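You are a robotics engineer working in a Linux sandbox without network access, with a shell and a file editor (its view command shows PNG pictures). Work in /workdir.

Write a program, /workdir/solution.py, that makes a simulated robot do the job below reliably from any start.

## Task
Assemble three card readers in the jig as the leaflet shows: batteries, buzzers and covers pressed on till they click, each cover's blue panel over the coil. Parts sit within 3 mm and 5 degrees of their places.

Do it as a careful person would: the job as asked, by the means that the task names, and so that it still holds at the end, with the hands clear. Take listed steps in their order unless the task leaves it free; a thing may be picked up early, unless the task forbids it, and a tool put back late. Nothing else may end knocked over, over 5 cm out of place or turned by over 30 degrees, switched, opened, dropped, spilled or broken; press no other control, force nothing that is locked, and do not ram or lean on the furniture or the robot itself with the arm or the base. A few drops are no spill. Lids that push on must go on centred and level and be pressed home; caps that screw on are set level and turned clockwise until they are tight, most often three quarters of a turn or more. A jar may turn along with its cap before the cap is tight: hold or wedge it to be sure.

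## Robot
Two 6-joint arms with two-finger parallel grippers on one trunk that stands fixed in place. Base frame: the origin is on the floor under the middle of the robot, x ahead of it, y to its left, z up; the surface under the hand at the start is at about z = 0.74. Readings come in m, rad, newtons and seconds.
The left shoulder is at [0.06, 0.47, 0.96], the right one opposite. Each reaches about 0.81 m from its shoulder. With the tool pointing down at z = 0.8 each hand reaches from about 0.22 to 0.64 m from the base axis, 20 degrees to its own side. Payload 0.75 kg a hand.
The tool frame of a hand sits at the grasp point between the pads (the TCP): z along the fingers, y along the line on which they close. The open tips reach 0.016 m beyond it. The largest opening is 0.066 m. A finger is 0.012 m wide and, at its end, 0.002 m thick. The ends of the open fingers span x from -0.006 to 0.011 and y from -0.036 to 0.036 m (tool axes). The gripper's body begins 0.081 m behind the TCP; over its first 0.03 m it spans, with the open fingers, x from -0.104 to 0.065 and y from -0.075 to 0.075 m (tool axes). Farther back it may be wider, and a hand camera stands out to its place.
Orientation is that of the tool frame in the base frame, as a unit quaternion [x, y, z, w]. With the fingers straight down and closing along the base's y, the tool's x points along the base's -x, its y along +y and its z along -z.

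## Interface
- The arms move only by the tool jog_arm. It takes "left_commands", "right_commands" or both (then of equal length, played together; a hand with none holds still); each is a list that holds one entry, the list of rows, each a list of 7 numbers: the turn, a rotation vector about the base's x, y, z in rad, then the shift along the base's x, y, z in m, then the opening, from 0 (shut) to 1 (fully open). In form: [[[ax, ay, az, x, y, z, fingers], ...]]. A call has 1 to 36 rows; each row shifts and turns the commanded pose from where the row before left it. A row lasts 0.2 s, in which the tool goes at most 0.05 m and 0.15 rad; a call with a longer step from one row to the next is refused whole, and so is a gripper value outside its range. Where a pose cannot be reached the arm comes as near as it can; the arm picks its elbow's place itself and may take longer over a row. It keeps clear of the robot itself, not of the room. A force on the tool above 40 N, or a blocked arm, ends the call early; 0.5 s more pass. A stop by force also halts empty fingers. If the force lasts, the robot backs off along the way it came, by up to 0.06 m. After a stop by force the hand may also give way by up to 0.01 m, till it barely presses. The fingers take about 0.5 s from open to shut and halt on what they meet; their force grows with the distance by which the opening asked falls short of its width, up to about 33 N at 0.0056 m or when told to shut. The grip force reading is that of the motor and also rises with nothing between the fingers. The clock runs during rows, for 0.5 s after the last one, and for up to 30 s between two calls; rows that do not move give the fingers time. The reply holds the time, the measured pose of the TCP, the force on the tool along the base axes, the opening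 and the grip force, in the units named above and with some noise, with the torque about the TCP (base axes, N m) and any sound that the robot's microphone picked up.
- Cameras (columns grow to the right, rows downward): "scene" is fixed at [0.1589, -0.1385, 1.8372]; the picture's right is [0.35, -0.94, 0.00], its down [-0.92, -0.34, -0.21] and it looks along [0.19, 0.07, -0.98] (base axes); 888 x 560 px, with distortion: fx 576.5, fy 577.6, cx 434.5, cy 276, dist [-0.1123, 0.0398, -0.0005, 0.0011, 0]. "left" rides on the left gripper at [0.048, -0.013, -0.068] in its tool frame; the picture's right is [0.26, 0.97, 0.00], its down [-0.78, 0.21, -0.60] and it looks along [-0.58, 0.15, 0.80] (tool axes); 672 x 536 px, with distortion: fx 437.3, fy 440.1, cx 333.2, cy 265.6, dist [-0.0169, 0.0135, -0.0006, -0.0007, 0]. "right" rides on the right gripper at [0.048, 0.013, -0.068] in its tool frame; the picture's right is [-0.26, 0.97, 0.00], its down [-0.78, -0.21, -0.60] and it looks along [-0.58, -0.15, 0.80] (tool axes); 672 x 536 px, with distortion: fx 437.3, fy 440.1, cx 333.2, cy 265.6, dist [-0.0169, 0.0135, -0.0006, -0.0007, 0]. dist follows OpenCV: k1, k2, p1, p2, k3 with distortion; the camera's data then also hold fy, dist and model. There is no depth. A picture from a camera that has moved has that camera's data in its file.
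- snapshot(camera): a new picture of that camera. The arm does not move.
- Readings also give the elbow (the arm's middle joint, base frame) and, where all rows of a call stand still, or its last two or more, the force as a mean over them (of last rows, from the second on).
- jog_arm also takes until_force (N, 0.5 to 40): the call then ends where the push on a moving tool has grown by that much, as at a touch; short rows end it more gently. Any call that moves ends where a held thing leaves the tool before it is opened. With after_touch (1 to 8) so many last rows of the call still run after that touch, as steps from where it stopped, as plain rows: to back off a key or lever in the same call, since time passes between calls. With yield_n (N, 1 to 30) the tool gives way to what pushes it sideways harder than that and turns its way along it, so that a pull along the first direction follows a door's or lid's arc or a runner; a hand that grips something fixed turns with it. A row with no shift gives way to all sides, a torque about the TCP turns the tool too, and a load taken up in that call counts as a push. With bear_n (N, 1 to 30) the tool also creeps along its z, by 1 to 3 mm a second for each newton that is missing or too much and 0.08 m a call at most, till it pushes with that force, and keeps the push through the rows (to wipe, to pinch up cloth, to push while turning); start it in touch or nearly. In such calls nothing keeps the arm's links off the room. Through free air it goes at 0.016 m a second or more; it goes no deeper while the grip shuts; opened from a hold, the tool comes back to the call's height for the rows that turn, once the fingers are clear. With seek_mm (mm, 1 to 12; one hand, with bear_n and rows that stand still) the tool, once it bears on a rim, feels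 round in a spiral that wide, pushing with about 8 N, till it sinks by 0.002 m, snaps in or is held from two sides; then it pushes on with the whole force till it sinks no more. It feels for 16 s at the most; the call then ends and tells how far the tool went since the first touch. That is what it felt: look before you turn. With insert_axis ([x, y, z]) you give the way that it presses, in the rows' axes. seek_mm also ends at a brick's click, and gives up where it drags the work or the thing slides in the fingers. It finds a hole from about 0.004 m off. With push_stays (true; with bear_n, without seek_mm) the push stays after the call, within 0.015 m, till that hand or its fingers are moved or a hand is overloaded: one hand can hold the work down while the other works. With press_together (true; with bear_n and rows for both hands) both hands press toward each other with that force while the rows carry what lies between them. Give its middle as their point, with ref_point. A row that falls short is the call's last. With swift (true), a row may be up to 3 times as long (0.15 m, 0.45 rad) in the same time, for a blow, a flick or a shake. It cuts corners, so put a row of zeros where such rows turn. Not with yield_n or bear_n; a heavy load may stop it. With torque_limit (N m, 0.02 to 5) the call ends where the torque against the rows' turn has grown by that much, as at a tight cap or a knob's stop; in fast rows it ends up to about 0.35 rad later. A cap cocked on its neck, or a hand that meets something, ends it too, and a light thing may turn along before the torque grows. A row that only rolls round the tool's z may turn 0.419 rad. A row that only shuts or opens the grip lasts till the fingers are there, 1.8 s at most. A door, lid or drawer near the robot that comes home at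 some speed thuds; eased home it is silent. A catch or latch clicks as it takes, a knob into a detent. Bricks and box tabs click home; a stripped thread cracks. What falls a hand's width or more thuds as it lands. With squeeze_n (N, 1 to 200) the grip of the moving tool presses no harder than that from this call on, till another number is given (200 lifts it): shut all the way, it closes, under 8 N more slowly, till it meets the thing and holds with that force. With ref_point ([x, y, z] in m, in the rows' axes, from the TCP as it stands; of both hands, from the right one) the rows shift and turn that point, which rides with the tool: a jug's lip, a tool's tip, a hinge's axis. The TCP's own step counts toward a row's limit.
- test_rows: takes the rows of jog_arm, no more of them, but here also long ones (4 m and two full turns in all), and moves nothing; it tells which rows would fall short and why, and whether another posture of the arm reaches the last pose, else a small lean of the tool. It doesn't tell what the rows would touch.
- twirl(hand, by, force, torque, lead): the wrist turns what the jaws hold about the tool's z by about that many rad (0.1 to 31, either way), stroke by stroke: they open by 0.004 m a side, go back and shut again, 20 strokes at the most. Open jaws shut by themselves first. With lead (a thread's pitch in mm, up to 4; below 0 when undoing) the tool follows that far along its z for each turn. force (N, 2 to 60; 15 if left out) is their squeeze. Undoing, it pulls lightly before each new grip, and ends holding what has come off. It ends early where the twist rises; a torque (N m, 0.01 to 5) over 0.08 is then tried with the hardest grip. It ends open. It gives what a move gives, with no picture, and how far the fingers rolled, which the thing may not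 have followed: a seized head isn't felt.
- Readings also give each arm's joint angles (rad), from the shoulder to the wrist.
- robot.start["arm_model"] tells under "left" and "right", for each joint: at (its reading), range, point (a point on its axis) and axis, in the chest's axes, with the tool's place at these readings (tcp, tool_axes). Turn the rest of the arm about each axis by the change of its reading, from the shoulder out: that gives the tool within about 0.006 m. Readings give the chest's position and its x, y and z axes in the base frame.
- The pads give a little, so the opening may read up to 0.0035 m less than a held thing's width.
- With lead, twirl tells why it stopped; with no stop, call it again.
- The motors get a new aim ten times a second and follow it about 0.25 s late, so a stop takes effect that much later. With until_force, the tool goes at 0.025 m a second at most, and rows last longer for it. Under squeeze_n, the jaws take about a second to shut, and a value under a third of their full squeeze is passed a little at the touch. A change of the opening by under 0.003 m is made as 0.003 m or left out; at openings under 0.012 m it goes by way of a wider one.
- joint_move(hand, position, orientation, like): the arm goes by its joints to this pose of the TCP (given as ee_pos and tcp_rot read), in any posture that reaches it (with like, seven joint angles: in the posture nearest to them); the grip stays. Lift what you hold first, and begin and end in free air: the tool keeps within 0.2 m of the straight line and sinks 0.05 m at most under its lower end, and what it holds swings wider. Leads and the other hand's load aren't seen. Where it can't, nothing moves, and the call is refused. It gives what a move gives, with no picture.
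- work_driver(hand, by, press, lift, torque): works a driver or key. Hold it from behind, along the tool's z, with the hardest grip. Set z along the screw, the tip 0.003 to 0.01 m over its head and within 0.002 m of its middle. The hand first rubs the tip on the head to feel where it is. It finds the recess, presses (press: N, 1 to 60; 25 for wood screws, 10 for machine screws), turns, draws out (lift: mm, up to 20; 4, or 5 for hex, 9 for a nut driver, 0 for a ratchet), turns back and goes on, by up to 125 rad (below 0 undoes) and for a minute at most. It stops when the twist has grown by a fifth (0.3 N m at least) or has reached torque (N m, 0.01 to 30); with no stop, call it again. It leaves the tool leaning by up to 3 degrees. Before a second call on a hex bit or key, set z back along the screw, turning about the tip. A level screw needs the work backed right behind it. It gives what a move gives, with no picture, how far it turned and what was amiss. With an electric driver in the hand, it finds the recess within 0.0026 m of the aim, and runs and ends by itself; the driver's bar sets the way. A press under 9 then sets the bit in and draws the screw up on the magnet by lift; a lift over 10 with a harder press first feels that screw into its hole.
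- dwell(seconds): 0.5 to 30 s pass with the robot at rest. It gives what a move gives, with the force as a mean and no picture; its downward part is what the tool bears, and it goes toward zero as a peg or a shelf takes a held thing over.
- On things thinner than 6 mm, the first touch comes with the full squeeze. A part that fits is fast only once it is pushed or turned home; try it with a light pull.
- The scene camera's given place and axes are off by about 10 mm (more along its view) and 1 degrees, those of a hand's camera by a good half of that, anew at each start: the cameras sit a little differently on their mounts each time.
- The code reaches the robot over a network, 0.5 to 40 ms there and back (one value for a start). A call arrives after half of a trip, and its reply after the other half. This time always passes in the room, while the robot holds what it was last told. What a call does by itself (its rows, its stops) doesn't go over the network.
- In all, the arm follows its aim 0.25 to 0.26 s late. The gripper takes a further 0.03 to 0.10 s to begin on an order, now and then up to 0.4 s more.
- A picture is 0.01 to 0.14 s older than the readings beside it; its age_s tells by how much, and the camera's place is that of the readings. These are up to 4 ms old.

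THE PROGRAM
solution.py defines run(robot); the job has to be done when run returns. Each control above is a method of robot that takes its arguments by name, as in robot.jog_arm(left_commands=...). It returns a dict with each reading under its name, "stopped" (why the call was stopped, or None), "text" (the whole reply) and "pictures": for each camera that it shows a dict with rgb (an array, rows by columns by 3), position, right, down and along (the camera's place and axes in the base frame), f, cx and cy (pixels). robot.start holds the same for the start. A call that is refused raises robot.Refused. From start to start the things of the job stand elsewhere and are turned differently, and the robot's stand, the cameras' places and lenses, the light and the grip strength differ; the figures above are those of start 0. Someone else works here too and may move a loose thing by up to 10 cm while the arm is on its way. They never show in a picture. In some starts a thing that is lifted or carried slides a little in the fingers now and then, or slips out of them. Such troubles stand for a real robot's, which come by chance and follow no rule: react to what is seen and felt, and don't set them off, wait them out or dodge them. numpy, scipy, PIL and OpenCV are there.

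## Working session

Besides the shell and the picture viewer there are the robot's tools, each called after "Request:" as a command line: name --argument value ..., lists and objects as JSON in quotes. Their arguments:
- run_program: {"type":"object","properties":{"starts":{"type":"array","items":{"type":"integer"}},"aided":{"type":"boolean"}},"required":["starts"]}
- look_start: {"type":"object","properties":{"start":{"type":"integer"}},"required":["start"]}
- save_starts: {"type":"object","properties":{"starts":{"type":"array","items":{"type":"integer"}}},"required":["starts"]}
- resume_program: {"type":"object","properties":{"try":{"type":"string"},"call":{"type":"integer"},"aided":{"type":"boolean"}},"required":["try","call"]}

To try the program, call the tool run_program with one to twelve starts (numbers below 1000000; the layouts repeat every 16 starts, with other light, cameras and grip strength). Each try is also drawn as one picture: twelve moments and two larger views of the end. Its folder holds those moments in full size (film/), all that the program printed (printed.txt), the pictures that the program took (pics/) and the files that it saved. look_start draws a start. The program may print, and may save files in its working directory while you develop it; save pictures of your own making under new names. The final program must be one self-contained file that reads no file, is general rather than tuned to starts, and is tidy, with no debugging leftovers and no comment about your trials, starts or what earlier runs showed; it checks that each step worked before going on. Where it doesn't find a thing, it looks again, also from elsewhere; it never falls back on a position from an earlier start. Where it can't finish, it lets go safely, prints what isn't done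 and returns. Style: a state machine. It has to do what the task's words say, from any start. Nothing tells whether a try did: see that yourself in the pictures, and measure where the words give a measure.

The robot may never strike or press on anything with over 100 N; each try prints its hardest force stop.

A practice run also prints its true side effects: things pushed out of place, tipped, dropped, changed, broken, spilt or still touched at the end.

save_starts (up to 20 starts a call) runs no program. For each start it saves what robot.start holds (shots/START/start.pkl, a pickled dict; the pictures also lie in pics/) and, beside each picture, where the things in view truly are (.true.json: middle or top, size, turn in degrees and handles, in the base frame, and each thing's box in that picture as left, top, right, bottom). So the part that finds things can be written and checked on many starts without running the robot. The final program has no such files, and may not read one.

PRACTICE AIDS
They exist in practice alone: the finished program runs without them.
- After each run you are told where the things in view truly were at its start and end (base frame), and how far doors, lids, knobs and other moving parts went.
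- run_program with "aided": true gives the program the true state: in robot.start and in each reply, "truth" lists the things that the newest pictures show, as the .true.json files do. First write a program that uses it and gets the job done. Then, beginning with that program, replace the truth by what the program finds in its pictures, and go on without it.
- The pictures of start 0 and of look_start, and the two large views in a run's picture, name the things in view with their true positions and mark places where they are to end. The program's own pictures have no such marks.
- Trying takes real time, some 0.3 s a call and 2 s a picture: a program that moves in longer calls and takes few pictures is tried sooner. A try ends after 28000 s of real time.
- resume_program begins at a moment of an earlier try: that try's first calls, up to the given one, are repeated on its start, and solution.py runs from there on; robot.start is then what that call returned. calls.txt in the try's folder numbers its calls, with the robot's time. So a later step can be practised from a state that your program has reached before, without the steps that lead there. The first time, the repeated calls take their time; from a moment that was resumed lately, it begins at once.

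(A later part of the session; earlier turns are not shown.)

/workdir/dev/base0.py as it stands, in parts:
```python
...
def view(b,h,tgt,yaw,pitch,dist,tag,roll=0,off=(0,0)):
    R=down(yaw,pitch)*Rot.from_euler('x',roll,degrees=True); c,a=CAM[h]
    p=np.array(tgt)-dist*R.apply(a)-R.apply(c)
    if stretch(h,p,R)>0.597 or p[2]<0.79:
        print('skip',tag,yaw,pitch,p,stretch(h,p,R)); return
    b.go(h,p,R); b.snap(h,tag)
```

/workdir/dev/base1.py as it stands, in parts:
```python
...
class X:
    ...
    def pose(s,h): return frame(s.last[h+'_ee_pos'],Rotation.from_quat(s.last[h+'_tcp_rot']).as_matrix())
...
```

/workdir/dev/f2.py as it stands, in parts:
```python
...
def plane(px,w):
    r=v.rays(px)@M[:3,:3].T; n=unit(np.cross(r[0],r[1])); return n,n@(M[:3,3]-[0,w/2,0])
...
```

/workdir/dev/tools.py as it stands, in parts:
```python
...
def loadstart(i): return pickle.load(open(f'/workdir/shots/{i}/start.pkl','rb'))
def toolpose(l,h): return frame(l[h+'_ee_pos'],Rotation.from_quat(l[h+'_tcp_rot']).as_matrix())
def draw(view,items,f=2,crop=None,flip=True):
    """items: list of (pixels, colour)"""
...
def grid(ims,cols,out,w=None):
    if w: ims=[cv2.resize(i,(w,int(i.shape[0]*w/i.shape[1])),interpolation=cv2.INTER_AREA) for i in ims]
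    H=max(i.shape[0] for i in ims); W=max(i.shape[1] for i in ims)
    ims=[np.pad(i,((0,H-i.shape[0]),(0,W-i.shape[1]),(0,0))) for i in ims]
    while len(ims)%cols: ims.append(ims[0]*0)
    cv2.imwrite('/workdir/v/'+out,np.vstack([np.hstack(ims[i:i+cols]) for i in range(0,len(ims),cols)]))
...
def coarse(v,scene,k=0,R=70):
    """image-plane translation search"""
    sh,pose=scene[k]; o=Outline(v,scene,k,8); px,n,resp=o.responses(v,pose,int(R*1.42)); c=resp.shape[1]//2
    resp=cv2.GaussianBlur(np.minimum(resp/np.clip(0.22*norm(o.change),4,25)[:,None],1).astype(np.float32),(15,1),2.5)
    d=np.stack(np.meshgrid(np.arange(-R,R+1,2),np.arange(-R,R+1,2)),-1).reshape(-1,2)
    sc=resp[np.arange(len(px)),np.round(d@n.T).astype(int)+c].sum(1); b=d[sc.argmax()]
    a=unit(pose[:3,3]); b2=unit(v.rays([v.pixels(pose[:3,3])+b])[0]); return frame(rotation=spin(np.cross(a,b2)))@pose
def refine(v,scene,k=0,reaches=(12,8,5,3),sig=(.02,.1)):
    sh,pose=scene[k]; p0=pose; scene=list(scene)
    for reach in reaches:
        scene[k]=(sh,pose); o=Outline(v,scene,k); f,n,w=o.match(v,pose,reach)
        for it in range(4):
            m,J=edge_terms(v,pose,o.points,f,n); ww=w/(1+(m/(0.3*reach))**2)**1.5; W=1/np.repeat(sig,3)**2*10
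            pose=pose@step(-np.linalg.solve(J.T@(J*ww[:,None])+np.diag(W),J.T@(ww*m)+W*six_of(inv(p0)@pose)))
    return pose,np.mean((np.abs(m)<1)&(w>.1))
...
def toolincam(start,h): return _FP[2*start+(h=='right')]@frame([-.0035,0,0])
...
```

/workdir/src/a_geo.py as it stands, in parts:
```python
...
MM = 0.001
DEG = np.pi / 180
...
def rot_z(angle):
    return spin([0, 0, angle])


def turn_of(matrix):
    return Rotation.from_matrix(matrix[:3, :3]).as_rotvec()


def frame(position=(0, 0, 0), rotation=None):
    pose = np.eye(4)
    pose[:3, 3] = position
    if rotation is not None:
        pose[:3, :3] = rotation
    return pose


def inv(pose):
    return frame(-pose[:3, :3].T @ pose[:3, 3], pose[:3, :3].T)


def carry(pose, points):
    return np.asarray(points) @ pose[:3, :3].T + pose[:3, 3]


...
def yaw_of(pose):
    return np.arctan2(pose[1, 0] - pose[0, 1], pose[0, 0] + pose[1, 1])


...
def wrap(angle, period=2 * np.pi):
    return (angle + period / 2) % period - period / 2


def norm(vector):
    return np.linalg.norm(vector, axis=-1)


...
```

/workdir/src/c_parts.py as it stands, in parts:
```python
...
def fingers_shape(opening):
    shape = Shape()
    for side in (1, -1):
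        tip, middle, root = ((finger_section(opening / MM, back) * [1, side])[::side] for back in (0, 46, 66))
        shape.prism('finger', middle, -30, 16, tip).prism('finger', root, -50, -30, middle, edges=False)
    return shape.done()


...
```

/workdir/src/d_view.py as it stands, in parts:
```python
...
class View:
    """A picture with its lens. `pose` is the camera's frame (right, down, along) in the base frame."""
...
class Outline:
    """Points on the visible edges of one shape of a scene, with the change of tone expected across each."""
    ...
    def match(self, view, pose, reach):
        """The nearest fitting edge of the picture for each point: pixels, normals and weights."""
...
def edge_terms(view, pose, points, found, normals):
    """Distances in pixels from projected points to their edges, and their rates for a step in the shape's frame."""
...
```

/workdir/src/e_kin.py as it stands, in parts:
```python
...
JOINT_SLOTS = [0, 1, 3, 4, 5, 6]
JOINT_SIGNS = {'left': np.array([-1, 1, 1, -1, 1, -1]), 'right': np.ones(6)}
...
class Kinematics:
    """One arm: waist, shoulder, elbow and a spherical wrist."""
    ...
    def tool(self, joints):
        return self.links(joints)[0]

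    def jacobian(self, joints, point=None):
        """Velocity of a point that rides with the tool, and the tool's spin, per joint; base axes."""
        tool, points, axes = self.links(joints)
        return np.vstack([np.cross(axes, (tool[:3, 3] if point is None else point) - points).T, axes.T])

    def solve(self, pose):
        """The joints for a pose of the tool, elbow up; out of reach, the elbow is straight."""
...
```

```bash
cd /workdir; cat > dev/k2.py <<'E'
exec(open('/workdir/dev/tools.py').read())
KS={h:Kinematics([0.06,y,0.96]) for h,y in (('left',.47),('right',-.47))}
def readq(r,h):
    K=KS[h]; q0=np.array(r[h+'_joint angles'])[JOINT_SLOTS]*JOINT_SIGNS[h]; P=toolpose(r,h); T=K.tool(q0); J=K.jacobian(q0)
    w=np.r_[[1/1e-4]*3,[1/1.2e-3]*3]; e=np.r_[P[:3,3]-T[:3,3],turn_of(P[:3,:3]@T[:3,:3].T)]
    return q0+np.linalg.lstsq(np.vstack([J*w[:,None],np.eye(6)/6e-4]),np.r_[e*w,np.zeros(6)],rcond=None)[0]
def torque(r,h,q): return KS[h].jacobian(q).T@np.r_[r[h+'_force'],r[h+'_torque']]
if __name__=='__main__':
  for st in (1,6,14):
    L=pickle.load(open(f'runs/005_start{st}/log.pkl','rb')); w=np.diff([l['wall'] for l in L]); k=np.array([l['kind'] for l in L[1:]])
    print(st,L[0]['wall']%1e4,L[-1]['wall']%1e4,{a:w[k==a].mean().round(2) for a in set(k)})
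  L=pickle.load(open(f'runs/005_start1/log.pkl','rb')); q0=None
  for l in L[1:52]:
    h=l['hand']; r=l['reply']; q=readq(r,h)
    if l['kind']=='jog' and q0 is None: q0=l['cmd'][h]
    print(l['kind'][:3],h[0],np.round((l['cmd'][h]-(q0 if q0 is not None else l['cmd'][h]))*1e3).astype(int),np.round((q-l['cmd'][h])*1e3,1),np.round(torque(r,h,q),2))
  print(L[5]['reply']['text'])
E
python dev/k2.py
```

```text
1 1101.385558128357 1361.6661231517792 {np.str_('jog'): np.float64(1.11), np.str_('snap'): np.float64(1.01), np.str_('jm'): np.float64(1.79), np.str_('dwell'): np.float64(3.0)}
6 1101.9900090694427 1360.0689465999603 {np.str_('jog'): np.float64(1.11), np.str_('snap'): np.float64(1.0), np.str_('jm'): np.float64(1.6), np.str_('dwell'): np.float64(2.95)}
14 1101.3080577850342 1358.318189382553 {np.str_('jog'): np.float64(1.11), np.str_('snap'): np.float64(1.0), np.str_('jm'): np.float64(1.26), np.str_('dwell'): np.float64(2.92)}
jm l [0 0 0 0 0 0] [ 0.9 19.  -2.4 -1.4  3.9  4.9] [ 0.   -0.17 -2.46  0.11 -1.24  0.03]
jm r [0 0 0 0 0 0] [ 0.3 15.2  1.4  1.8  2.4 -5.1] [ 0.02 -0.19 -1.97 -0.01 -0.89  0.01]
jog l [0 0 0 0 0 0] [ -0.2   6.7  11.6 -10.4  10.9   7. ] [ 0.29  0.53  2.38 -0.16  1.57 -0.04]
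jog l [3 3 5 8 8 8] [-3.2  7.   4.3 -2.8 -1.  -1.3] [ 0.13 -0.43  0.44 -0.14  0.31 -0.1 ]
jog l [ 6  6 10 16 16 16] [-3.7  6.   0.4 -3.7 -3.7 -1.9] [-0.57 -1.16 -1.24 -0.22 -0.58 -0.06]
jog l [ 9  9 15 24 24 24] [-4.3  6.2  3.8 -4.6  0.1 -1. ] [-0.04 -0.22  1.08 -0.22  0.65 -0.08]
jog l [12 12 20 32 32 32] [-4.2  4.3  1.9 -5.9 -5.8  0. ] [-0.19 -1.42 -1.34 -0.05 -0.56 -0.05]
jog l [15 15 25 40 40 40] [-3.3  4.2  0.7 -5.7 -3.4 -0. ] [-0.1  -1.4  -1.03 -0.05 -0.29 -0.05]
jog l [18 18 30 48 48 48] [-3.6  4.2 -1.8 -4.3 -2.4  0.8] [-0.27 -0.88 -0.99 -0.1  -0.51 -0.06]
jog l [15 15 25 40 40 40] [-0.3  7.5  3.2  1.3  7.3  5.9] [ 0.35 -0.76  0.48  0.2   0.78  0.06]
jog l [12 12 20 32 32 32] [ 2.7 10.3  8.6  2.2  6.6  6.9] [0.09 0.23 1.14 0.07 0.84 0.07]
jog l [ 9  9 15 24 24 24] [ 2.3 13.3 10.8  2.1  2.1  3.8] [0.2  0.79 2.16 0.03 1.33 0.06]
jog l [ 6  6 10 16 16 16] [ 2.1 16.5 12.   1.   7.2  3.8] [-0.09  1.13  1.98 -0.06  1.07  0.05]
jog l [3 3 5 8 8 8] [ 3.  19.4 12.1 -1.2  8.1  4.4] [-0.21  1.03  1.33 -0.11  0.63  0.  ]
jog l [0 0 0 0 0 0] [ 1.6 22.1 11.5  6.9  9.1 -1.7] [ 0.16  1.66  2.   -0.08  0.91 -0.  ]
jog l [-3 -3 -5 -8 -8 -8] [ 3.8 24.9 15.4 -0.8  1.6  4.9] [0.47 1.94 1.49 0.09 0.47 0.02]
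jog l [ -6  -6 -10 -16 -16 -16] [ 5.7 28.2 11.2 -1.8  4.4  7.8] [ 0.14  1.53 -0.04  0.09 -0.43  0.01]
jog l [ -9  -9 -15 -24 -24 -24] [ 1.6 30.6 16.4  5.9  3.7 -4.6] [-0.22  2.4   1.36 -0.16  0.18  0.02]
jog l [-12 -12 -20 -32 -32 -32] [ 4.3 32.3 12.3  0.2  3.8  5.8] [-0.09  1.57 -0.37  0.03 -0.63  0.03]
jog l [-15 -15 -25 -40 -40 -40] [ 5.4 32.9 10.9 -3.8  7.4  6.8] [-0.24  2.09  1.01 -0.01  0.11  0.11]
jog l [-18 -18 -30 -48 -48 -48] [ 2.8 34.8  8.6  2.4 10.  -1.3] [0.42 2.31 1.34 0.07 0.16 0.03]
jog l [-15 -15 -25 -40 -40 -40] [-0.6 31.5  3.1 -5.6  1.7 -0.2] [-0.17  1.74 -0.37  0.02 -0.98  0.03]
jog l [-12 -12 -20 -32 -32 -32] [-1.1 28.4  0.7 -4.8 -4.3  0.6] [ 0.01  0.67 -2.29 -0.02 -1.92 -0.06]
jog l [ -9  -9 -15 -24 -24 -24] [-1.6 24.6  0.5 -0.8 -2.   1.8] [ 0.25 -0.02 -2.55  0.09 -1.85 -0.07]
jog l [ -6  -6 -10 -16 -16 -16] [-0.2 21.2  2.4 -8.5 -3.2  5.9] [-0.78 -0.1  -2.33 -0.26 -1.69 -0.09]
jog l [-3 -3 -5 -8 -8 -8] [-3.1 18.7 -0.3 -2.8 -0.4  0.8] [-0.   -0.09 -1.51 -0.02 -1.16 -0.05]
jog l [0 0 0 0 0 0] [-1.4 15.4  3.3 -7.  -4.6  3.7] [-0.15 -0.58 -2.14 -0.06 -1.34 -0.08]
jog l [-10 -16  -5  13  36   4] [ 5.4 30.5  9.5 -6.4 -3.3  0.2] [ 0.28  1.15 -0.65  0.03 -1.02 -0.04]
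dwe l [-10 -16  -5  13  36   4] [ 4.4 28.9  8.5 -5.  -0.4  0.4] [-0.3   1.45 -0.38 -0.15 -0.91 -0.04]
jog l [ -7  -9  15  52   9 -39] [  1.3  22.4  -2.  -10.7   7.1  13.2] [-0.53 -0.63 -2.56 -0.02 -1.35 -0.04]
jog l [-11  19   4 -55  -3 -37] [ 4.1 10.3  7.4  4.8  9.5  6.1] [0.61 0.38 2.52 0.19 1.73 0.03]
jog l [ -8  -6 -14  18  -2 -19] [ 0.3 33.9 16.  -9.4  2.5 -3.2] [ 0.12  2.19  0.96 -0.18  0.04 -0.08]
jog l [  5  10 -33  -8 -31  -6] [ 1.3 18.3 14.9 -0.8  3.5  4. ] [0.39 1.24 1.97 0.07 1.07 0.04]
jog l [-15   0  -1 -10 -34 -13] [ 3.1 27.6 -2.8 -1.1  2.8  2.5] [-0.13 -0.3  -2.73  0.22 -1.62  0.05]
dwe l [-15   0  -1 -10 -34 -13] [ 2.6 26.2 -0.3 -1.   2.4  2.4] [-0.19  0.05 -1.8   0.13 -1.14  0.04]
jog l [-13 -16   4 -35  37  23] [ 0.6 35.2 -3.9  1.3 -6.4 -3.5] [-0.28  0.73 -2.39  0.07 -2.04  0.02]
jog l [-24   3 -22   1   1 -64] [ 2.9 15.4 14.5 -3.6  2.2  0.3] [ 0.39  1.16  2.04 -0.08  1.12 -0.02]
jog l [ -3  -3  19 -38  24 -35] [-2.9 22.1 -9.   6.2 -0.3 -1. ] [-0.24 -0.61 -1.72  0.08 -1.12  0.02]
jog l [ -4 -10  29  18  78  21] [-0.3 28.6 -8.2 -3.  -0.7 -6.9] [ 0.17 -0.45 -2.05  0.12 -1.34 -0.04]
jog l [ 10  10 -12  -2  43 -13] [-3.1  8.5 15.3  3.7  2.4  2.3] [ 0.11  0.56  2.55 -0.03  1.7   0.06]
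dwe l [ 10  10 -12  -2  43 -13] [-1.9  9.5 12.9  0.1 -0.6  2.1] [-0.39  0.14  1.22 -0.14  0.9   0.04]
jog l [  2   0  12 -12  -5   8] [ 5.6 20.  -0.4 -2.4  2.   0.8] [-0.05 -0.53 -1.98  0.19 -0.99  0.03]
jog l [  1 -10  18 -42 -38 -41] [ 1.7 29.5 -2.2  4.9  7.9  0.8] [ 0.09  0.56 -2.3   0.18 -1.56  0.02]
jog l [ 12  -4 -19 -36  13 -34] [-1.8 23.2 13.2 -4.2 -1.3 -1.1] [ 0.09  1.99  2.   -0.23  0.55 -0.05]
jog l [-15   7 -24 -10   0 -14] [ 2.1 11.2 17.2 -3.8  0.7 -1. ] [ 0.03  0.94  1.62 -0.21  0.89 -0.08]
jog l [ -1  16 -10 -40 -59  -7] [-2.1  5.6  3.1  2.9  7.1 -0.7] [ 0.12 -0.99 -0.17  0.11  0.39 -0.01]
dwe l [ -1  16 -10 -40 -59  -7] [-1.6  6.4  3.3 -0.4  5.1 -0.6] [-0.39 -0.8   0.02 -0.06  0.4   0.02]
jog l [  -4  278 -717 -140  821 1009] [ 3.2  0.9 23.5  0.  -9.3 -1.9] [ 0.05  1.13  3.28  0.04  2.41 -0.01]Traceback (most recent call last):
  File "/workdir/dev/k2.py", line 14, in <module>
    h=l['hand']; r=l['reply']; q=readq(r,h)
                                 ~~~~~^^^^^
  File "/workdir/dev/k2.py", line 4, in readq
    K=KS[h]; q0=np.array(r[h+'_joint angles'])[JOINT_SLOTS]*JOINT_SIGNS[h]; P=toolpose(r,h); T=K.tool(q0); J=K.jacobian(q0)
                         ~^^^^^^^^^^^^^^^^^^^
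KeyError: 'left_joint angles'
```

```bash
cd /workdir; cat > dev/k3.py <<'E'
exec(open('/workdir/dev/k2.py').read().split("if __name__")[0])
for st,h in ((6,'right'),):
    L=[l for l in pickle.load(open(f'runs/005_start{st}/log.pkl','rb')) if l['hand']==h and l['kind']!='snap']; prev=None
    for l in L[1:28]+L[46:]:
        r=l['reply']; q=readq(r,h); C=KS[h].tool(l['cmd'][h]); P=toolpose(r,h); d=l['cmd'][h]-(prev if prev is not None else l['cmd'][h]); prev=l['cmd'][h]
        f=lambda a,n=6,p=1:''.join('%*.*f'%(n,p,x) for x in a)
        print(l['kind'][0],f(d*1e3,5,0),'|',f((q-l['cmd'][h])*1e3),'|',f((P[:3,3]-C[:3,3])*1e3,5),f(turn_of(P[:3,:3]@C[:3,:3].T)*1e3,4,0),'|',f(r[h+'_force'],4,0))
print(L[5]['reply']['text'])
E
python dev/k3.py
```

```text
j     0    0    0    0    0    0 |    0.3   6.6   8.3   5.6  12.5  -5.7 |  -4.9 -3.7 -5.9  -18  22   0 |   -5  -4   1
j     3    3    5    8    8    8 |   -2.7   5.7   2.2  -1.0  -2.9  -6.5 |   0.4 -1.6 -3.3   -4   2   3 |    1   1   4
j     3    3    5    8    8    8 |   -2.4   6.8  -1.9  -3.5   3.6  -5.8 |   0.6 -1.8 -2.6  -10   3   4 |   -1  -1   2
j     3    3    5    8    8    8 |   -3.5   6.8  -0.9   2.6  -1.2  -8.9 |   0.6 -1.1 -3.0   -2   3   4 |    1   1   2
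j     3    3    5    8    8    8 |   -3.6   7.1  -0.8   1.6   3.2  -7.9 |   0.1 -1.9 -3.2   -7   8   3 |   -0  -0   2
j     3    3    5    8    8    8 |   -4.0   5.6   2.3   0.5  -3.3  -4.9 |   0.6 -1.8 -3.2   -4   2   1 |    0   0   3
j     3    3    5    8    8    8 |   -3.9   5.9   1.8  -0.6   1.4  -7.9 |   0.1 -2.6 -3.2   -7   5   4 |   -2  -2   2
j    -3   -3   -5   -8   -8   -8 |   -0.5   9.5   6.8   1.0  -1.4   2.2 |  -2.3 -2.4 -6.2  -10  12  -4 |   -0  -1   2
j    -3   -3   -5   -8   -8   -8 |    0.8  11.9   7.9   1.9   1.1  -0.5 |  -3.6 -2.6 -7.7  -14  16  -1 |   -0  -0   2
j    -3   -3   -5   -8   -8   -8 |    2.1  15.0  11.0   5.8   4.1   2.4 |  -5.9 -3.2-10.1  -19  23  -5 |   -3  -3  -1
j    -3   -3   -5   -8   -8   -8 |    1.8  18.7   9.2   4.0   6.8  -0.7 |  -5.7 -3.7-11.5  -22  27  -1 |   -3  -2  -2
j    -3   -3   -5   -8   -8   -8 |    1.6  21.2  10.0   5.2  -1.0   0.3 |  -5.1 -2.8-12.9  -18  24  -2 |    1   1  -1
j    -3   -3   -5   -8   -8   -8 |    1.9  23.8   8.0   2.2   7.3   1.3 |  -5.6 -3.9-13.7  -26  30  -3 |   -1  -0  -2
j    -3   -3   -5   -8   -8   -8 |    3.2  27.0  10.1   4.6   6.2   6.5 |  -6.8 -3.7-16.0  -27  31  -8 |   -0  -1  -3
j    -3   -3   -5   -8   -8   -8 |    0.5  29.6  10.2   5.8   6.1  -3.8 |  -6.3 -4.7-17.5  -28  35   0 |    2   2  -4
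j    -3   -3   -5   -8   -8   -8 |    0.9  32.5  12.5   6.6  -0.0  -2.1 |  -6.4 -4.1-19.5  -28  37   1 |    3   2  -3
j    -3   -3   -5   -8   -8   -8 |    0.8  32.5  11.1   4.6   1.3  -1.3 |  -6.0 -4.2-19.3  -29  34   1 |    4   2  -4
j    -3   -3   -5   -8   -8   -8 |    0.6  34.8   5.0   7.0   9.4  -3.8 |  -5.8 -3.8-19.1  -30  38  -1 |    3   2  -5
j    -3   -3   -5   -8   -8   -8 |    2.5  31.5   8.7  -0.3   1.3   2.2 |  -5.0 -3.1-18.3  -29  30  -0 |    4   4  -3
j     3    3    5    8    8    8 |   -2.7  28.0   4.1   3.7   2.3  -8.9 |  -2.7 -3.7-15.2  -23  26   4 |    4   3  -4
j     3    3    5    8    8    8 |   -3.7  24.5   0.3   0.8   2.9  -9.7 |  -1.1 -3.5-12.1  -21  20   4 |    2   2  -2
j     3    3    5    8    8    8 |   -2.1  21.6   2.3  -1.9  -1.5  -5.7 |  -1.1 -2.7-11.0  -18  13   4 |    4   3  -2
j     3    3    5    8    8    8 |   -3.9  17.9   3.1   4.2   4.2  -6.7 |  -1.8 -3.6 -9.8  -16  21  -1 |   -0  -0  -0
j     3    3    5    8    8    8 |   -2.5  15.0   6.5   1.1  -3.7  -5.9 |  -1.6 -2.8 -9.0  -12  13   3 |    4   3  -0
j     3    3    5    8    8    8 |   -1.0  12.1   4.6  -5.1  -5.5  -1.6 |  -0.4 -2.0 -6.9  -10   4   3 |    1   2   1
j   -13  -17  -13  -23  -42   17 |    2.3  28.2  10.7   1.0   7.4  -4.5 |  -6.3 -4.5-17.2  -32  32   4 |   -0   0  -3
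d     0    0    0    0    0    0 |    2.1  27.6   8.7  -0.7   5.6  -2.8 |  -5.4 -3.9-16.2  -30  28   4 |    1   1  -2
j    20  146 -278  275  416 -125 |    4.3   3.1  19.0  -3.9  -6.7   3.0 |  -4.3 -2.4 -6.7  -14   7   2 |   -7  -6   1
j   181    2   60  -49 -130  530 |    5.2   7.5   3.3   4.4   2.5  -7.0 |  -4.1 -0.1 -4.5   -9   9  10 |   -1  -1   3
j  -200  -58  147  -29  -57-1302 |    1.7  36.1  -5.0   1.3   4.6   5.2 |  -3.3 -1.7-15.1  -23  27  -5 |    6   5  -3
j   -20   15   30  -50   50  -50 |    0.2  20.6  -2.5   1.9  -0.1   5.1 |  -1.7 -0.9 -8.4  -10  13  -6 |    4   4  -2
j    20  -15  -30   50  -50   50 |    1.6  33.8  14.2  -6.3   3.3   0.2 |  -6.9 -7.1-18.7  -40  33   4 |    2   1  -4
j    20  -15  -30   50  -50   50 |   -1.9  32.7  11.9  -2.3   8.0  -4.8 |  -5.6 -7.4-18.8  -37  37   4 |    1   2  -4
j   -20   15   30  -50   50  -50 |   -1.4  17.5  -4.0   6.1  -2.0  -2.6 |  -0.6  0.1 -7.0   -4  11  -3 |    3   2   0
j   248  -48   66 -151 -149 1003 |   -1.0  33.2  -0.6   8.3   4.2 -11.8 |  -3.1 -3.4-15.6  -30  25   6 |    5   9  -2
j   143  143 -264 -167  248  763 |   -0.5   4.1  19.5   9.3 -10.2  -3.1 |  -3.4 -3.7 -7.9   -8  16   2 |   -3  -8   1
j  -473 -250  247  286   62-2056 |    1.8  29.4   3.4  -4.4  -6.8   2.3 |  -1.2 -1.0-13.4  -19  17   1 |    8   7  -2
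j    20  -15  -30   50   50  -50 |   -0.7  31.7   8.3  -3.5  -0.2   5.2 |  -2.5 -3.4-15.5  -28  28  -5 |    0   1  -5
j   -20   15   30  -50  -50   50 |    1.8  15.9  -3.8   2.6   7.2  -4.8 |  -1.7  0.3 -5.6   -9  16   5 |    3   3   2
j   -20   15   30  -50  -50   50 |    1.3   5.1  -1.2   3.9   6.2  -7.8 |  -1.8  0.2 -1.8   -2   9   7 |    1   0   3
j    20  -15  -30   50   50  -50 |   -0.2  20.4  14.2  -5.7  -6.2   3.9 |  -2.9 -3.8-12.3  -22  18  -1 |   -2  -1  -4
j   213  277 -428  232  114 1563 |    0.6   5.8  15.8  -4.1  -1.4  -7.1 |  -2.5 -3.7 -7.5  -18   9   7 |   -7  -8  -1
j   -68   88  -95  -76    3 -126 |   -0.5   6.7  15.8   0.1   0.8   5.4 |  -3.3 -3.9 -7.9  -17  14  -6 |   -7  -9   0
j   -92 -192  419    9 -174 -313 |   -0.3  36.2  -5.0  -5.2   5.7   6.2 |  -2.0 -3.2-15.2  -28  25  -5 |    7   6  -2
j    20   15  -30   50  -50   50 |    0.9  19.5  18.0  -7.6   1.8  -2.9 |  -5.8 -6.6-14.0  -31  22   7 |   -2  -2  -2
j   -20  -15   30  -50   50  -50 |    0.7  33.3   1.5   3.7  -5.2   0.3 |  -3.2 -1.5-15.4  -19  22  -3 |    7   7  -4
j   -20  -15   30  -50   50  -50 |   -0.8  33.1   2.8   4.7  -7.8   2.8 |  -2.7 -1.7-15.2  -16  24  -6 |    8   6  -3
j    20   15  -30   50  -50   50 |   -0.6  17.5  10.5  -5.1   7.2  -6.6 |  -4.4 -5.5-10.4  -26  25   7 |   -4  -3   0
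j    65   59  -56  -88   24 -536 |   -1.2   9.8   6.4   0.8   2.4   4.2 |  -2.4 -3.0 -6.0  -14  13  -5 |   -6  -6   1
j   203 -315  507 -279 -527  504 |   -0.4  28.1  -2.0   4.7   9.1  -0.5 |  -2.4 -3.5-11.7  -28  19  -5 |    5   7  -3
j   -65 -283   26  -51  293  279 |    2.1  22.9   3.2   1.8  -3.5  -1.3 |  -1.3  0.3 -9.5  -17  13   4 |    4   5  -1
j     0    0    0    0    0-3534 |   -0.2  19.0   6.5   5.0  -1.1   3.8 |  -2.0 -1.3 -9.2  -17  18  -7 |    3   4  -1
j  -197  300  -34  -95 -528    0 |    2.6   4.1  10.3   0.7   9.0  -0.1 |  -4.7 -3.3 -5.9  -16  17  -1 |   -2  -3   1
j    20   15  -30  -50  -50   50 |    0.3   5.2  10.7   9.6   9.9  -6.1 |  -4.6 -4.1 -7.1  -16  19  -5 |   -4  -4   2
j   -20  -15   30   50   50  -50 |    1.0  20.7   0.7   6.6  -3.7 -12.1 |  -2.1 -0.2 -9.9  -12  15   8 |    4   4  -3
j   -20  -15   30   50   50  -50 |    3.7  29.0  -0.1  -9.1  -6.1   7.9 |  -2.1 -0.3-12.3  -15  15   4 |    6   4  -5
j    20   15  -30  -50  -50   50 |    2.7  12.7  10.0   5.5  11.0  -0.2 |  -5.8 -3.9-10.0  -21  27  -4 |   -3  -2  -0
j    16 -110  150 -190 -102  178 |   -3.4  26.4  -2.5  23.0   5.3 -21.5 |  -1.7 -2.4-12.0  -18  28  -3 |    7   5  -3
j   -17  360 -469  300  232 -267 |    0.4  -0.7  23.9   3.9 -10.9  -9.3 |  -5.6 -3.6 -6.5   -8  12  10 |   -5  -5   1
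j    12 -197  332 -147 -142  189 |   -2.7  29.9  -3.5   8.3   2.4  -7.5 |  -1.9 -2.7-13.1  -18  23  -2 |    5   5  -4
j   -20  -15  -30   50   50  -50 |    0.2  30.7   9.9   1.6  -0.7  -6.5 |  -5.7 -4.6-17.1  -27  31   5 |    1  -0  -4
j    20   15   30  -50  -50   50 |    0.2  15.2  -2.2   3.5   5.2  -0.5 |  -1.6 -1.4 -6.7  -10  14  -3 |    3   2   1
j    20   15   30  -50  -50   50 |   -3.4   6.8  -2.6  14.6   1.5 -12.3 |  -0.0 -0.9 -2.9   -2   8  -5 |    0   0   3
j   -20  -15  -30   50   50  -50 |   -2.2  21.3  13.5   7.0  -6.4 -11.2 |  -5.3 -4.8-13.5  -18  27   4 |   -1  -0  -4
j    13   93 -341  258  349 -279 |    0.2   2.4  20.8  -8.5 -11.3  11.0 |  -3.0 -4.0 -7.0  -10   5  -4 |   -6  -5   1
j   140 -247  164  -33  104  144 |   -1.2  29.8  -4.0   7.3  -0.1 -10.1 |  -0.4  0.5-12.1  -18  22   5 |    5   6  -2
j  -613 -543  346  194  448 2786 |    0.5  18.5  -1.8  -2.6  -0.7  -4.8 |   1.3  0.0 -4.1   -6  14   6 |    6   2   0
t: 103.4
left_ee_pos: [0.3, 0.3997, 0.9963]
left_tcp_rot: [0.003, 1.0, 0.002, -0.008]
left_force: [5.6, -1.0, 1.3]
left_torque: [-0.01, -0.13, -0.02]
left_gripper_width: 0.0661
left_grip_force: 0.0
left_joint angles: [0.284, -0.323, 0.0, 2.121, 0.002, 1.361, 0.279]
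left_elbow: [0.0233, 0.481, 1.2631]
right_ee_pos: [0.4026, -0.165, 0.8443]
right_tcp_rot: [0.017, 0.998, -0.016, 0.065]
right_force: [-0.4, -0.5, 1.7]
right_torque: [0.0, -0.08, 0.05]
right_gripper_width: 0.0661
right_grip_force: 0.2
right_joint angles: [0.778, 0.471, 0.0, 1.653, -0.141, 0.953, 0.89]
right_elbow: [0.1951, -0.3371, 1.2001]
right joints allow a turn about the tool's z of: [2.094, -3.84]
chest position: [-0.0, 0.0001, 0.9599]
chest axes: [[1.0, 0.0, 0.0], [0.0, 1.0, 0.0], [0.0, 0.0, 1.0]]
```

```bash
cd /workdir; cat > src/f_find.py <<'E'


# Lightness, redness and blueness as log ratios to the bench's colour: means, then spreads.
COLOURS = {
    'table': ((-0.08, 0.0, 0.0), (0.25, 0.05, 0.06)),
    'grey': ((-0.12, -0.14, 0.19), (0.28, 0.04, 0.05)),
    'white': ((0.36, -0.12, 0.14), (0.14, 0.04, 0.05)),
    'navy': ((-0.5, -0.36, 0.6), (0.25, 0.08, 0.10)),
    'blue': ((-0.2, -0.5, 0.53), (0.25, 0.08, 0.09)),
    'sky': ((0.15, -0.52, 0.39), (0.22, 0.09, 0.07)),
    'yellow': ((0.1, 0.02, -0.7), (0.35, 0.08, 0.3)),
    'green': ((0.1, -0.19, -0.14), (0.3, 0.06, 0.11)),
    'black': ((-1.0, -0.1, 0.17), (0.3, 0.07, 0.12)),
}
LOOKS_LIKE = {'grey': ['grey'], 'shade': ['grey'], 'white': ['white', 'grey'], 'gold': ['yellow', 'table'],
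              'navy': ['navy', 'blue'], 'blue': ['blue', 'navy'], 'sky': ['sky'], 'yellow': ['yellow'],
              'green': ['green'], 'pale': ['green'], 'black': ['black']}
KEY_PAINT = {'jig': 'blue', 'chassis': 'grey', 'board': 'green', 'battery': 'sky', 'buzzer': 'black', 'cover': 'white'}
CELL = {'jig': 4 * MM, 'chassis': 2 * MM, 'board': 1.5 * MM, 'battery': MM, 'buzzer': MM, 'cover': 2 * MM}


def colour_features(rgb):
    logs = np.log(cv2.GaussianBlur(rgb.astype(np.float32), (0, 0), 1.1) + 6)
    return np.dstack([logs[..., 1], logs[..., 0] - logs[..., 1], logs[..., 2] - logs[..., 1]])


def bench_colour(features, known=None):
    light, red, blue = features[::3, ::3].reshape(-1, 3).T
    wood = (red - blue > 0.17) & (red - blue < 0.7) & (red > 0.03) & (blue < -0.03) & (light > 4.2)
    if wood.mean() < (0.002 if known is None else 0.12):
        return np.array([4.9, 0.14, -0.17]) if known is None else known
    return np.array([np.percentile(light[wood], 60), np.median(red[wood]), np.median(blue[wood])])


def colour_chances(features, bench):
    """For each colour class a map of how likely each pixel belongs to it."""
    relative = features - bench.astype(np.float32)
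    odds = {}
    for name, (mean, spread) in COLOURS.items():
        square = cv2.transform(((relative - np.float32(mean)) / np.float32(spread)) ** 2, np.ones((1, 3), np.float32))
        odds[name] = (1 + square / 8) ** -5.5 / np.float32(np.prod(spread))
    total = sum(odds.values()) + np.float32(0.3)
    return {name: value / total for name, value in odds.items()}


def fill_shape(image, shape, pose, to_pixels, values=None):
    """Paints the solids of a shape into an image, from the lowest up."""
    points = carry(pose, np.vstack(shape.corners))
    bounds = np.cumsum([0] + [len(c) for c in shape.corners])
    pixels = np.round(np.clip(to_pixels(points), -3000, 3000) * 8).astype(np.int32)
    for k in np.argsort(np.maximum.reduceat(points[:, 2], bounds[:-1]), kind='stable'):
        hull = cv2.convexHull(pixels[bounds[k]:bounds[k + 1]])
        cv2.fillConvexPoly(image, hull, 1 if values is None else int(values[k]), 8, 3)
    return image


class Plan:
    """A picture's colour classes, laid out on a level plane."""

    def __init__(self, view, low, high, z, cell):
        self.view, self.low, self.z, self.cell = view, np.array(low), z, cell
        xs, ys = (np.arange(a, b, cell) for a, b in zip(low, high))
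        points = carry(inv(view.pose), np.dstack([*np.meshgrid(xs, ys), np.full((len(ys), len(xs)), z)]))
        self.grid = view.pixels(points).astype(np.float32)
        self.shown = (self.lay(view.clear, 0) > 0.9) & (points[..., 2] > 0.02)
        self.maps = {}

    def lay(self, image, outside):
        return cv2.remap(image, self.grid, None, cv2.INTER_LINEAR, borderValue=outside)

    def chance(self, classes):
        """+1 where the picture shows one of these classes, -1 where it shows another, 0 where it is hidden."""
        key = tuple(classes)
        if key not in self.maps:
            chance = sum(self.view.chances[name] * weight for name, weight in zip(classes, (1, 0.7)))
            self.maps[key] = (2 * self.lay(chance, 0) - 1) * self.shown
        return self.maps[key]

    def stencil(self, shape, pose, grounds):
        """The parts of a shape's picture on this plane, centred on its origin: (classes, mask) pairs."""
        eye, edge = self.view.pose[:3, 3], max(2, round(0.005 / self.cell))

        def to_cells(points):
            flat = eye + (points - eye) * ((self.z - eye[2]) / np.minimum(points[:, 2:] - eye[2], -0.01))
            return (flat[:, :2] - pose[:2, 3]) / self.cell

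        half = int(min(np.abs(to_cells(carry(pose, np.vstack(shape.corners)))).max(), 70)) + edge + 2
        image = np.zeros((2 * half + 1,) * 2, np.uint8)
        fill_shape(image, shape, pose, lambda points: to_cells(points) + half, shape.paints + 1)
        body = (image > 0).astype(np.uint8)
        ring = cv2.dilate(body, np.ones((2 * edge + 1,) * 2, np.uint8)) > body
        groups = {}
        for name, classes in LOOKS_LIKE.items():
            groups[tuple(classes)] = groups.get(tuple(classes), False) | (image == PAINT_INDEX[name] + 1)
        return [(classes, mask) for classes, mask in groups.items() if mask.any()] + [(grounds, ring)], half

    def scores(self, shape, pose, grounds, box):
        """How well the shape, turned as in `pose`, fits with its origin on each cell of a box of the plane."""
        parts, half = self.stencil(shape, pose, grounds)
        total, weights = 0, 0
        for classes, mask in parts:
            padded = np.pad(self.chance(classes), half)[box[1]:box[3] + 2 * half, box[0]:box[2] + 2 * half]
            weight = mask.sum() ** 0.6
            total = total + weight / mask.sum() * cv2.matchTemplate(padded, mask.astype(np.float32), cv2.TM_CCORR)
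            weights += weight
        return total / weights


def candidates(view, kind, low, high, rest, yaws, grounds=('table',), least=0.25):
    """Poses in an area, best first, at which the picture's colours fit a part that lies as `rest` says."""
    shape, cell = SHAPES[kind], CELL[kind]
    top = carry(rest, np.vstack(shape.corners))[:, 2]
    size = np.sort(shape.high - shape.low)
    plan = Plan(view, np.array(low) - size[2] / 2, np.array(high) + size[2] / 2, (top.min() + 2 * top.max()) / 3, cell)
    width = int(0.7 * size[1] / cell) | 1
    dense = cv2.blur(np.maximum(plan.chance(LOOKS_LIKE[KEY_PAINT[kind]]), 0), (width, width))
    count, _, boxes, centres = cv2.connectedComponentsWithStats((dense > 0.25).astype(np.uint8))
    found = []
    for (x, y, w, h, _), centre in zip(boxes[1:], centres[1:]):
        box = [max(x - width, 0), max(y - width, 0), min(x + w + width, dense.shape[1]),
               min(y + h + width, dense.shape[0])]
        turned = [frame(np.r_[plan.low + centre * cell, 0], rot_z(yaw)) @ rest for yaw in yaws]
        scores = np.array([plan.scores(shape, pose, grounds, box) for pose in turned])
        for _ in range(3):
            k, row, column = np.unravel_index(scores.argmax(), scores.shape)
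            if scores[k, row, column] < least:
                break
            place = plan.low + (np.array([column, row]) + box[:2]) * cell
            if np.all((place > low) & (place < high)):
                found.append((scores[k, row, column], frame(np.r_[place, rest[2, 3]], turned[k][:3, :3])))
            scores[:, max(row - width, 0):row + width + 1, max(column - width, 0):column + width + 1] = -1
    return sorted(found, key=lambda item: -item[0])
E
cat >> dev/tools.py <<'E'
MOUNT={'left':frame([0.0473,-0.0128,-0.0675],Rotation.from_matrix(np.array([[.256,.9667,0],np.cross([-.5763,.1525,.8028],[.256,.9667,0]),[-.5763,.1525,.8028]]).T).as_matrix()),
 'right':frame([0.0473,0.0127,-0.0687],Rotation.from_matrix(np.array([[-.257,.9665,0],np.cross([-.5763,-.1535,.8027],[-.257,.9665,0]),[-.5763,-.1535,.8027]]).T).as_matrix())}
KS={h:Kinematics([0.06,y,0.96]) for h,y in (('left',.47),('right',-.47))}
def prep(pic,h,tic,w=0.066,bench=None):
    v=View(pic); v.hand=h; v.tool=v.given@inv(MOUNT[h]); v.pose=v.tool@inv(tic); v.fing=(fingers_shape(w),tic)
    m=fill_shape(np.zeros(v.rgb.shape[:2],np.uint8),v.fing[0],tic,v.pixels); v.clear=1-cv2.dilate(m,np.ones((7,7),np.uint8)).astype(np.float32)
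    f=colour_features(v.rgb); v.bench=bench_colour(f,bench); v.feat=f-v.bench; v.chances=colour_chances(f,v.bench); return v
def truth(i,cam):
    return json.load(open(f'/workdir/shots/{i}/pics/000_{cam}.true.json'))['things']
KIND={'reader chassis':'chassis','reader board':'board','battery pack':'battery','buzzer':'buzzer','reader cover':'cover'}
E
cat > dev/d1.py <<'E'
exec(open('/workdir/dev/tools.py').read())
ims=[]
for i in [int(a) for a in sys.argv[1:]]:
    s=loadstart(i)
    for h in ('left','right'):
        t0=time.time(); v=prep(s['pictures'][h],h,toolincam(i,h)); items=[]; T=truth(i,h); out=[]
        for kind in SHAPES:
            yaws={'jig':np.radians(np.arange(-102,-77,4)),'buzzer':[0],'battery':np.radians(np.arange(0,180,12))}.get(kind,np.radians(np.arange(0,360,10)))
            for sc,P in candidates(v,kind,(0.2,-0.62),(0.75,0.62),frame([0,0,0.751 if kind=='board' else 0.74]),yaws,('black','table') if kind=='board' else ('table',)):
                scene=[(SHAPES[kind],inv(v.pose)@P),v.fing]; p,q=refine(v,scene,0,(10,6,4,3)); W=v.pose@p
                tt=[t for t in T if KIND.get(t['name'])==kind]; d=[norm(np.array(t['centre'][:2])-W[:2,3]) for t in tt]
                e=(min(d)*1e3,wrap(yaw_of(W)-tt[np.argmin(d)]['yaw']*DEG)/DEG) if tt else (-1,0)
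                out.append('%s %.2f/%.2f e%.0f/%.0f'%(kind[:4],sc,q,*e)); scene[0]=(scene[0][0],p)
                items.append((v.pixels(carry(p,Outline(v,scene,0).points)),(0,255,0) if q>.5 else (0,0,255)))
        print(i,h,'%.1fs'%(time.time()-t0),[KIND.get(t['name'],'-')[:4] for t in T],'\n    ',' | '.join(out)); ims.append(draw(v,items,1))
grid(ims[:6],3,'a.png',w=600)
E
python dev/d1.py 0 1 6
```

```text
0 left 1.8s ['chas', 'boar', 'chas', 'boar', 'chas', 'boar', 'batt', 'buzz', 'cove', 'batt', 'buzz', 'cove', 'batt', 'buzz', 'cove', '-'] 
     chas 0.72/0.74 e9/-0 | chas 0.70/0.72 e8/-1 | chas 0.48/0.73 e8/-0 | chas 0.31/0.17 e38/0 | chas 0.31/0.31 e48/-180 | chas 0.30/0.33 e51/180 | boar 0.37/0.81 e8/0 | boar 0.35/0.91 e7/-0 | boar 0.34/0.94 e8/-0 | batt 0.69/0.81 e5/180
0 right 1.6s ['chas', 'boar', 'chas', 'boar', 'chas', 'boar', 'batt', 'buzz', 'cove', 'batt', 'buzz', 'cove', 'batt', 'buzz', 'cove', '-'] 
     batt 0.67/0.91 e18/178 | batt 0.61/0.92 e19/180 | batt 0.49/0.95 e19/180 | batt 0.26/0.38 e23/-177 | buzz 0.66/0.88 e18/81 | buzz 0.61/0.78 e18/-144 | cove 0.45/0.99 e18/0 | cove 0.43/1.00 e18/0 | cove 0.38/0.90 e18/0 | cove 0.34/1.00 e18/0 | cove 0.31/0.88 e26/0 | cove 0.29/0.86 e27/0 | cove 0.29/0.93 e24/0
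1 left 1.5s ['chas', 'boar', 'chas', 'boar', 'chas', 'boar', 'batt', 'buzz', 'cove', 'batt', 'buzz', 'cove', 'batt', 'buzz', 'cove', '-'] 
     jig 0.35/0.82 e-1/0 | chas 0.73/0.70 e16/0 | chas 0.64/0.76 e17/1 | chas 0.29/0.17 e49/-0 | chas 0.29/0.32 e38/-180 | chas 0.27/0.33 e39/-179 | boar 0.46/0.83 e16/0 | boar 0.46/0.81 e18/1 | boar 0.34/0.86 e16/1 | batt 0.71/0.76 e16/0
1 right 1.3s ['chas', 'boar', 'chas', 'boar', 'chas', 'boar', 'batt', 'buzz', 'cove', 'batt', 'buzz', 'cove', 'batt', 'buzz', 'cove', '-'] 
     batt 0.50/0.83 e9/1 | buzz 0.37/0.93 e23/155 | cove 0.53/0.99 e14/2 | cove 0.43/0.94 e14/1
6 left 1.3s ['chas', 'boar', 'chas', 'boar', 'chas', 'boar', 'batt', 'buzz', 'cove', 'batt', 'buzz', 'cove', 'batt', 'buzz', 'cove', '-'] 
     chas 0.61/0.76 e26/3 | chas 0.56/0.75 e35/3 | chas 0.31/0.39 e57/-177 | chas 0.26/0.18 e49/3
6 right 1.6s ['chas', 'boar', 'chas', 'boar', 'chas', 'boar', 'batt', 'buzz', 'cove', 'batt', 'buzz', 'cove', 'batt', 'buzz', 'cove', '-'] 
     jig 0.33/0.77 e-1/0 | batt 0.56/0.82 e2/179 | buzz 0.69/0.92 e7/172 | buzz 0.64/0.81 e4/101 | cove 0.60/0.99 e2/-1 | cove 0.59/0.99 e2/-1
```

View /workdir/v/a.png

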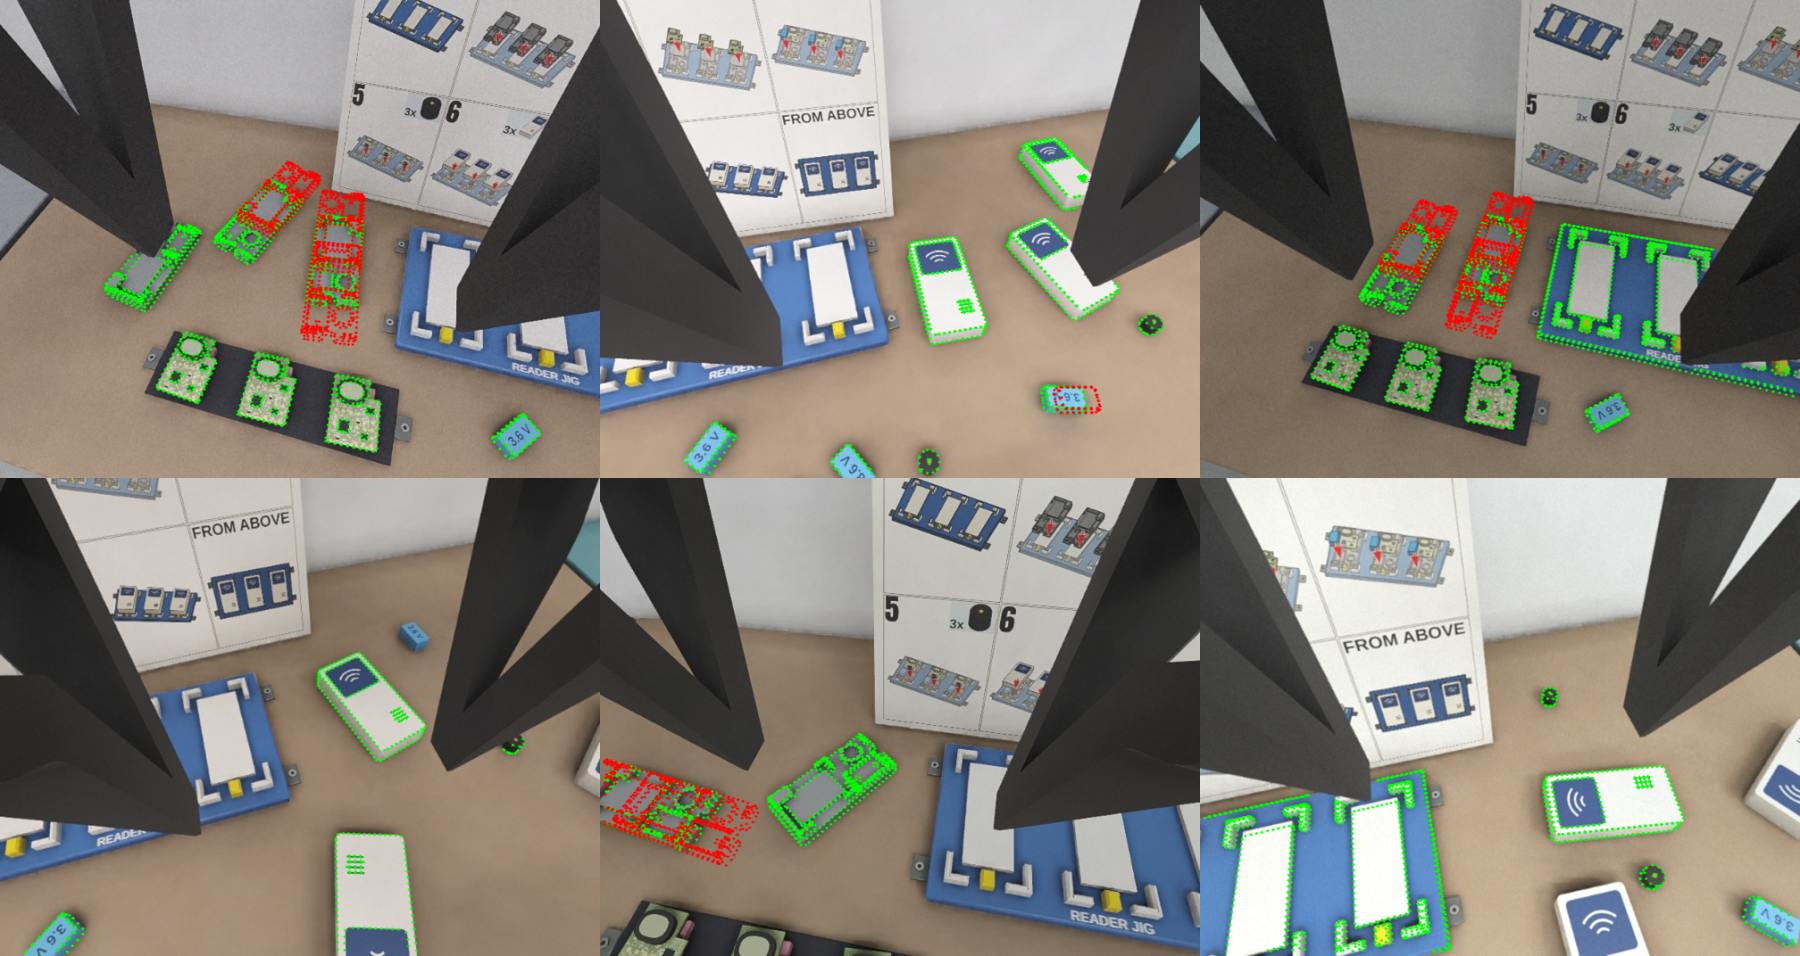

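```bash
cd /workdir; cat > dev/k4.py <<'E'
exec(open('/workdir/dev/k2.py').read().split("if __name__")[0])
def info(v,scene,k):
    sh,pose=scene[k]; o=Outline(v,scene,k); f,n,w=o.match(v,pose,3); m,J=edge_terms(v,pose,o.points,f,n); w=w/(1+(m/0.8)**2)**1.5
    return J.T@(J*w[:,None])
for st in [int(a) for a in sys.argv[1:]]:
    L=pickle.load(open(f'runs/005_start{st}/log.pkl','rb')); out=[]; lf=[t for t in L[0]['reply']['truth'] if t['name']=='leaflet'][0]['centre']; bench={}
    for i,l in enumerate(L):
        if l['kind']!='snap': continue
        h=l['hand']; v=prep(l['reply']['pictures'][h],h,toolincam(st,h),bench=bench.get(h)); bench[h]=v.bench
        C=candidates(v,'jig',(lf[0]-.22,lf[1]-.08),(lf[0]-.1,lf[1]+.08),frame([0,0,0.74]),np.radians(np.arange(-102,-77,3)),least=0.05); best=(0,None)
        for sc,P in C[:2]:
            scene=[(SHAPES['jig'],inv(v.pose)@P),v.fing]; scene[0]=(scene[0][0],coarse(v,scene,0,24)); p,q=refine(v,scene,0,(20,14,10,6,4,3,2),sig=(.05,.3))
            if q>best[0]: best=(q,p,sc)
            if q>.7: break
        if best[0]>0.55:
            out.append(dict(i=i,h=h,q=KS[h].solve(v.tool),qr=readq(l['last'],h),cmd=l['cmd'][h],jig=best[1],qual=best[0],H=info(v,[(SHAPES['jig'],best[1]),v.fing],0),age=l['reply']['pictures'][h].get('age_s'),F=l['last'][h+'_force']))
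        print('%s%.2f'%(h[0],best[0]),end=' ',flush=True)
    print(); pickle.dump(out,open(f'dev/cal{st}.pkl','wb'))
E
(python dev/k4.py 1 6 > /tmp/a.txt &  python dev/k4.py 14; wait; cat /tmp/a.txt)
```

```text
l0.68 l0.72 l0.71 l0.71 l0.71 l0.74 l0.71 l0.72 l0.73 l0.73 l0.78 l0.65 l0.78 l0.77 l0.77 l0.75 l0.73 l0.73 l0.74 l0.74 l0.77 l0.75 l0.72 l0.71 l0.71 l0.67 r0.84 r0.74 r0.79 r0.79 r0.79 r0.77 r0.79 r0.78 r0.77 r0.79 r0.80 r0.73 r0.81 r0.81 r0.79 r0.80 r0.77 r0.74 r0.73 r0.80 r0.74 r0.82 r0.75 r0.78 r0.76 r0.79 
l0.74 l0.83 l0.73 l0.73 l0.73 l0.79 l0.85 l0.77 l0.74 l0.75 l0.72 l0.68 l0.70 l0.68 l0.71 l0.78 l0.80 l0.76 l0.77 l0.74 l0.78 l0.72 l0.00 l0.00 l0.00 l0.76 r0.74 r0.77 r0.82 r0.84 r0.82 r0.76 r0.76 r0.71 r0.71 r0.74 r0.77 r0.72 r0.80 r0.81 r0.83 r0.81 r0.74 r0.77 r0.78 r0.77 r0.76 r0.74 r0.70 r0.69 r0.73 r0.75 
l0.50 l0.44 l0.39 l0.38 l0.42 l0.43 l0.49 l0.73 l0.73 l0.75 l0.81 l0.35 l0.46 l0.46 l0.48 l0.00 l0.39 l0.73 l0.73 l0.71 l0.79 l0.75 l0.80 l0.80 l0.82 l0.76 r0.75 r0.79 r0.80 r0.28 r0.76 r0.72 r0.76 r0.71 r0.70 r0.70 r0.83 r0.68 r0.75 r0.73 r0.75 r0.81 r0.71 r0.78 r0.80 r0.81 r0.79 r0.73 r0.81 r0.82 r0.80 r0.83 
```

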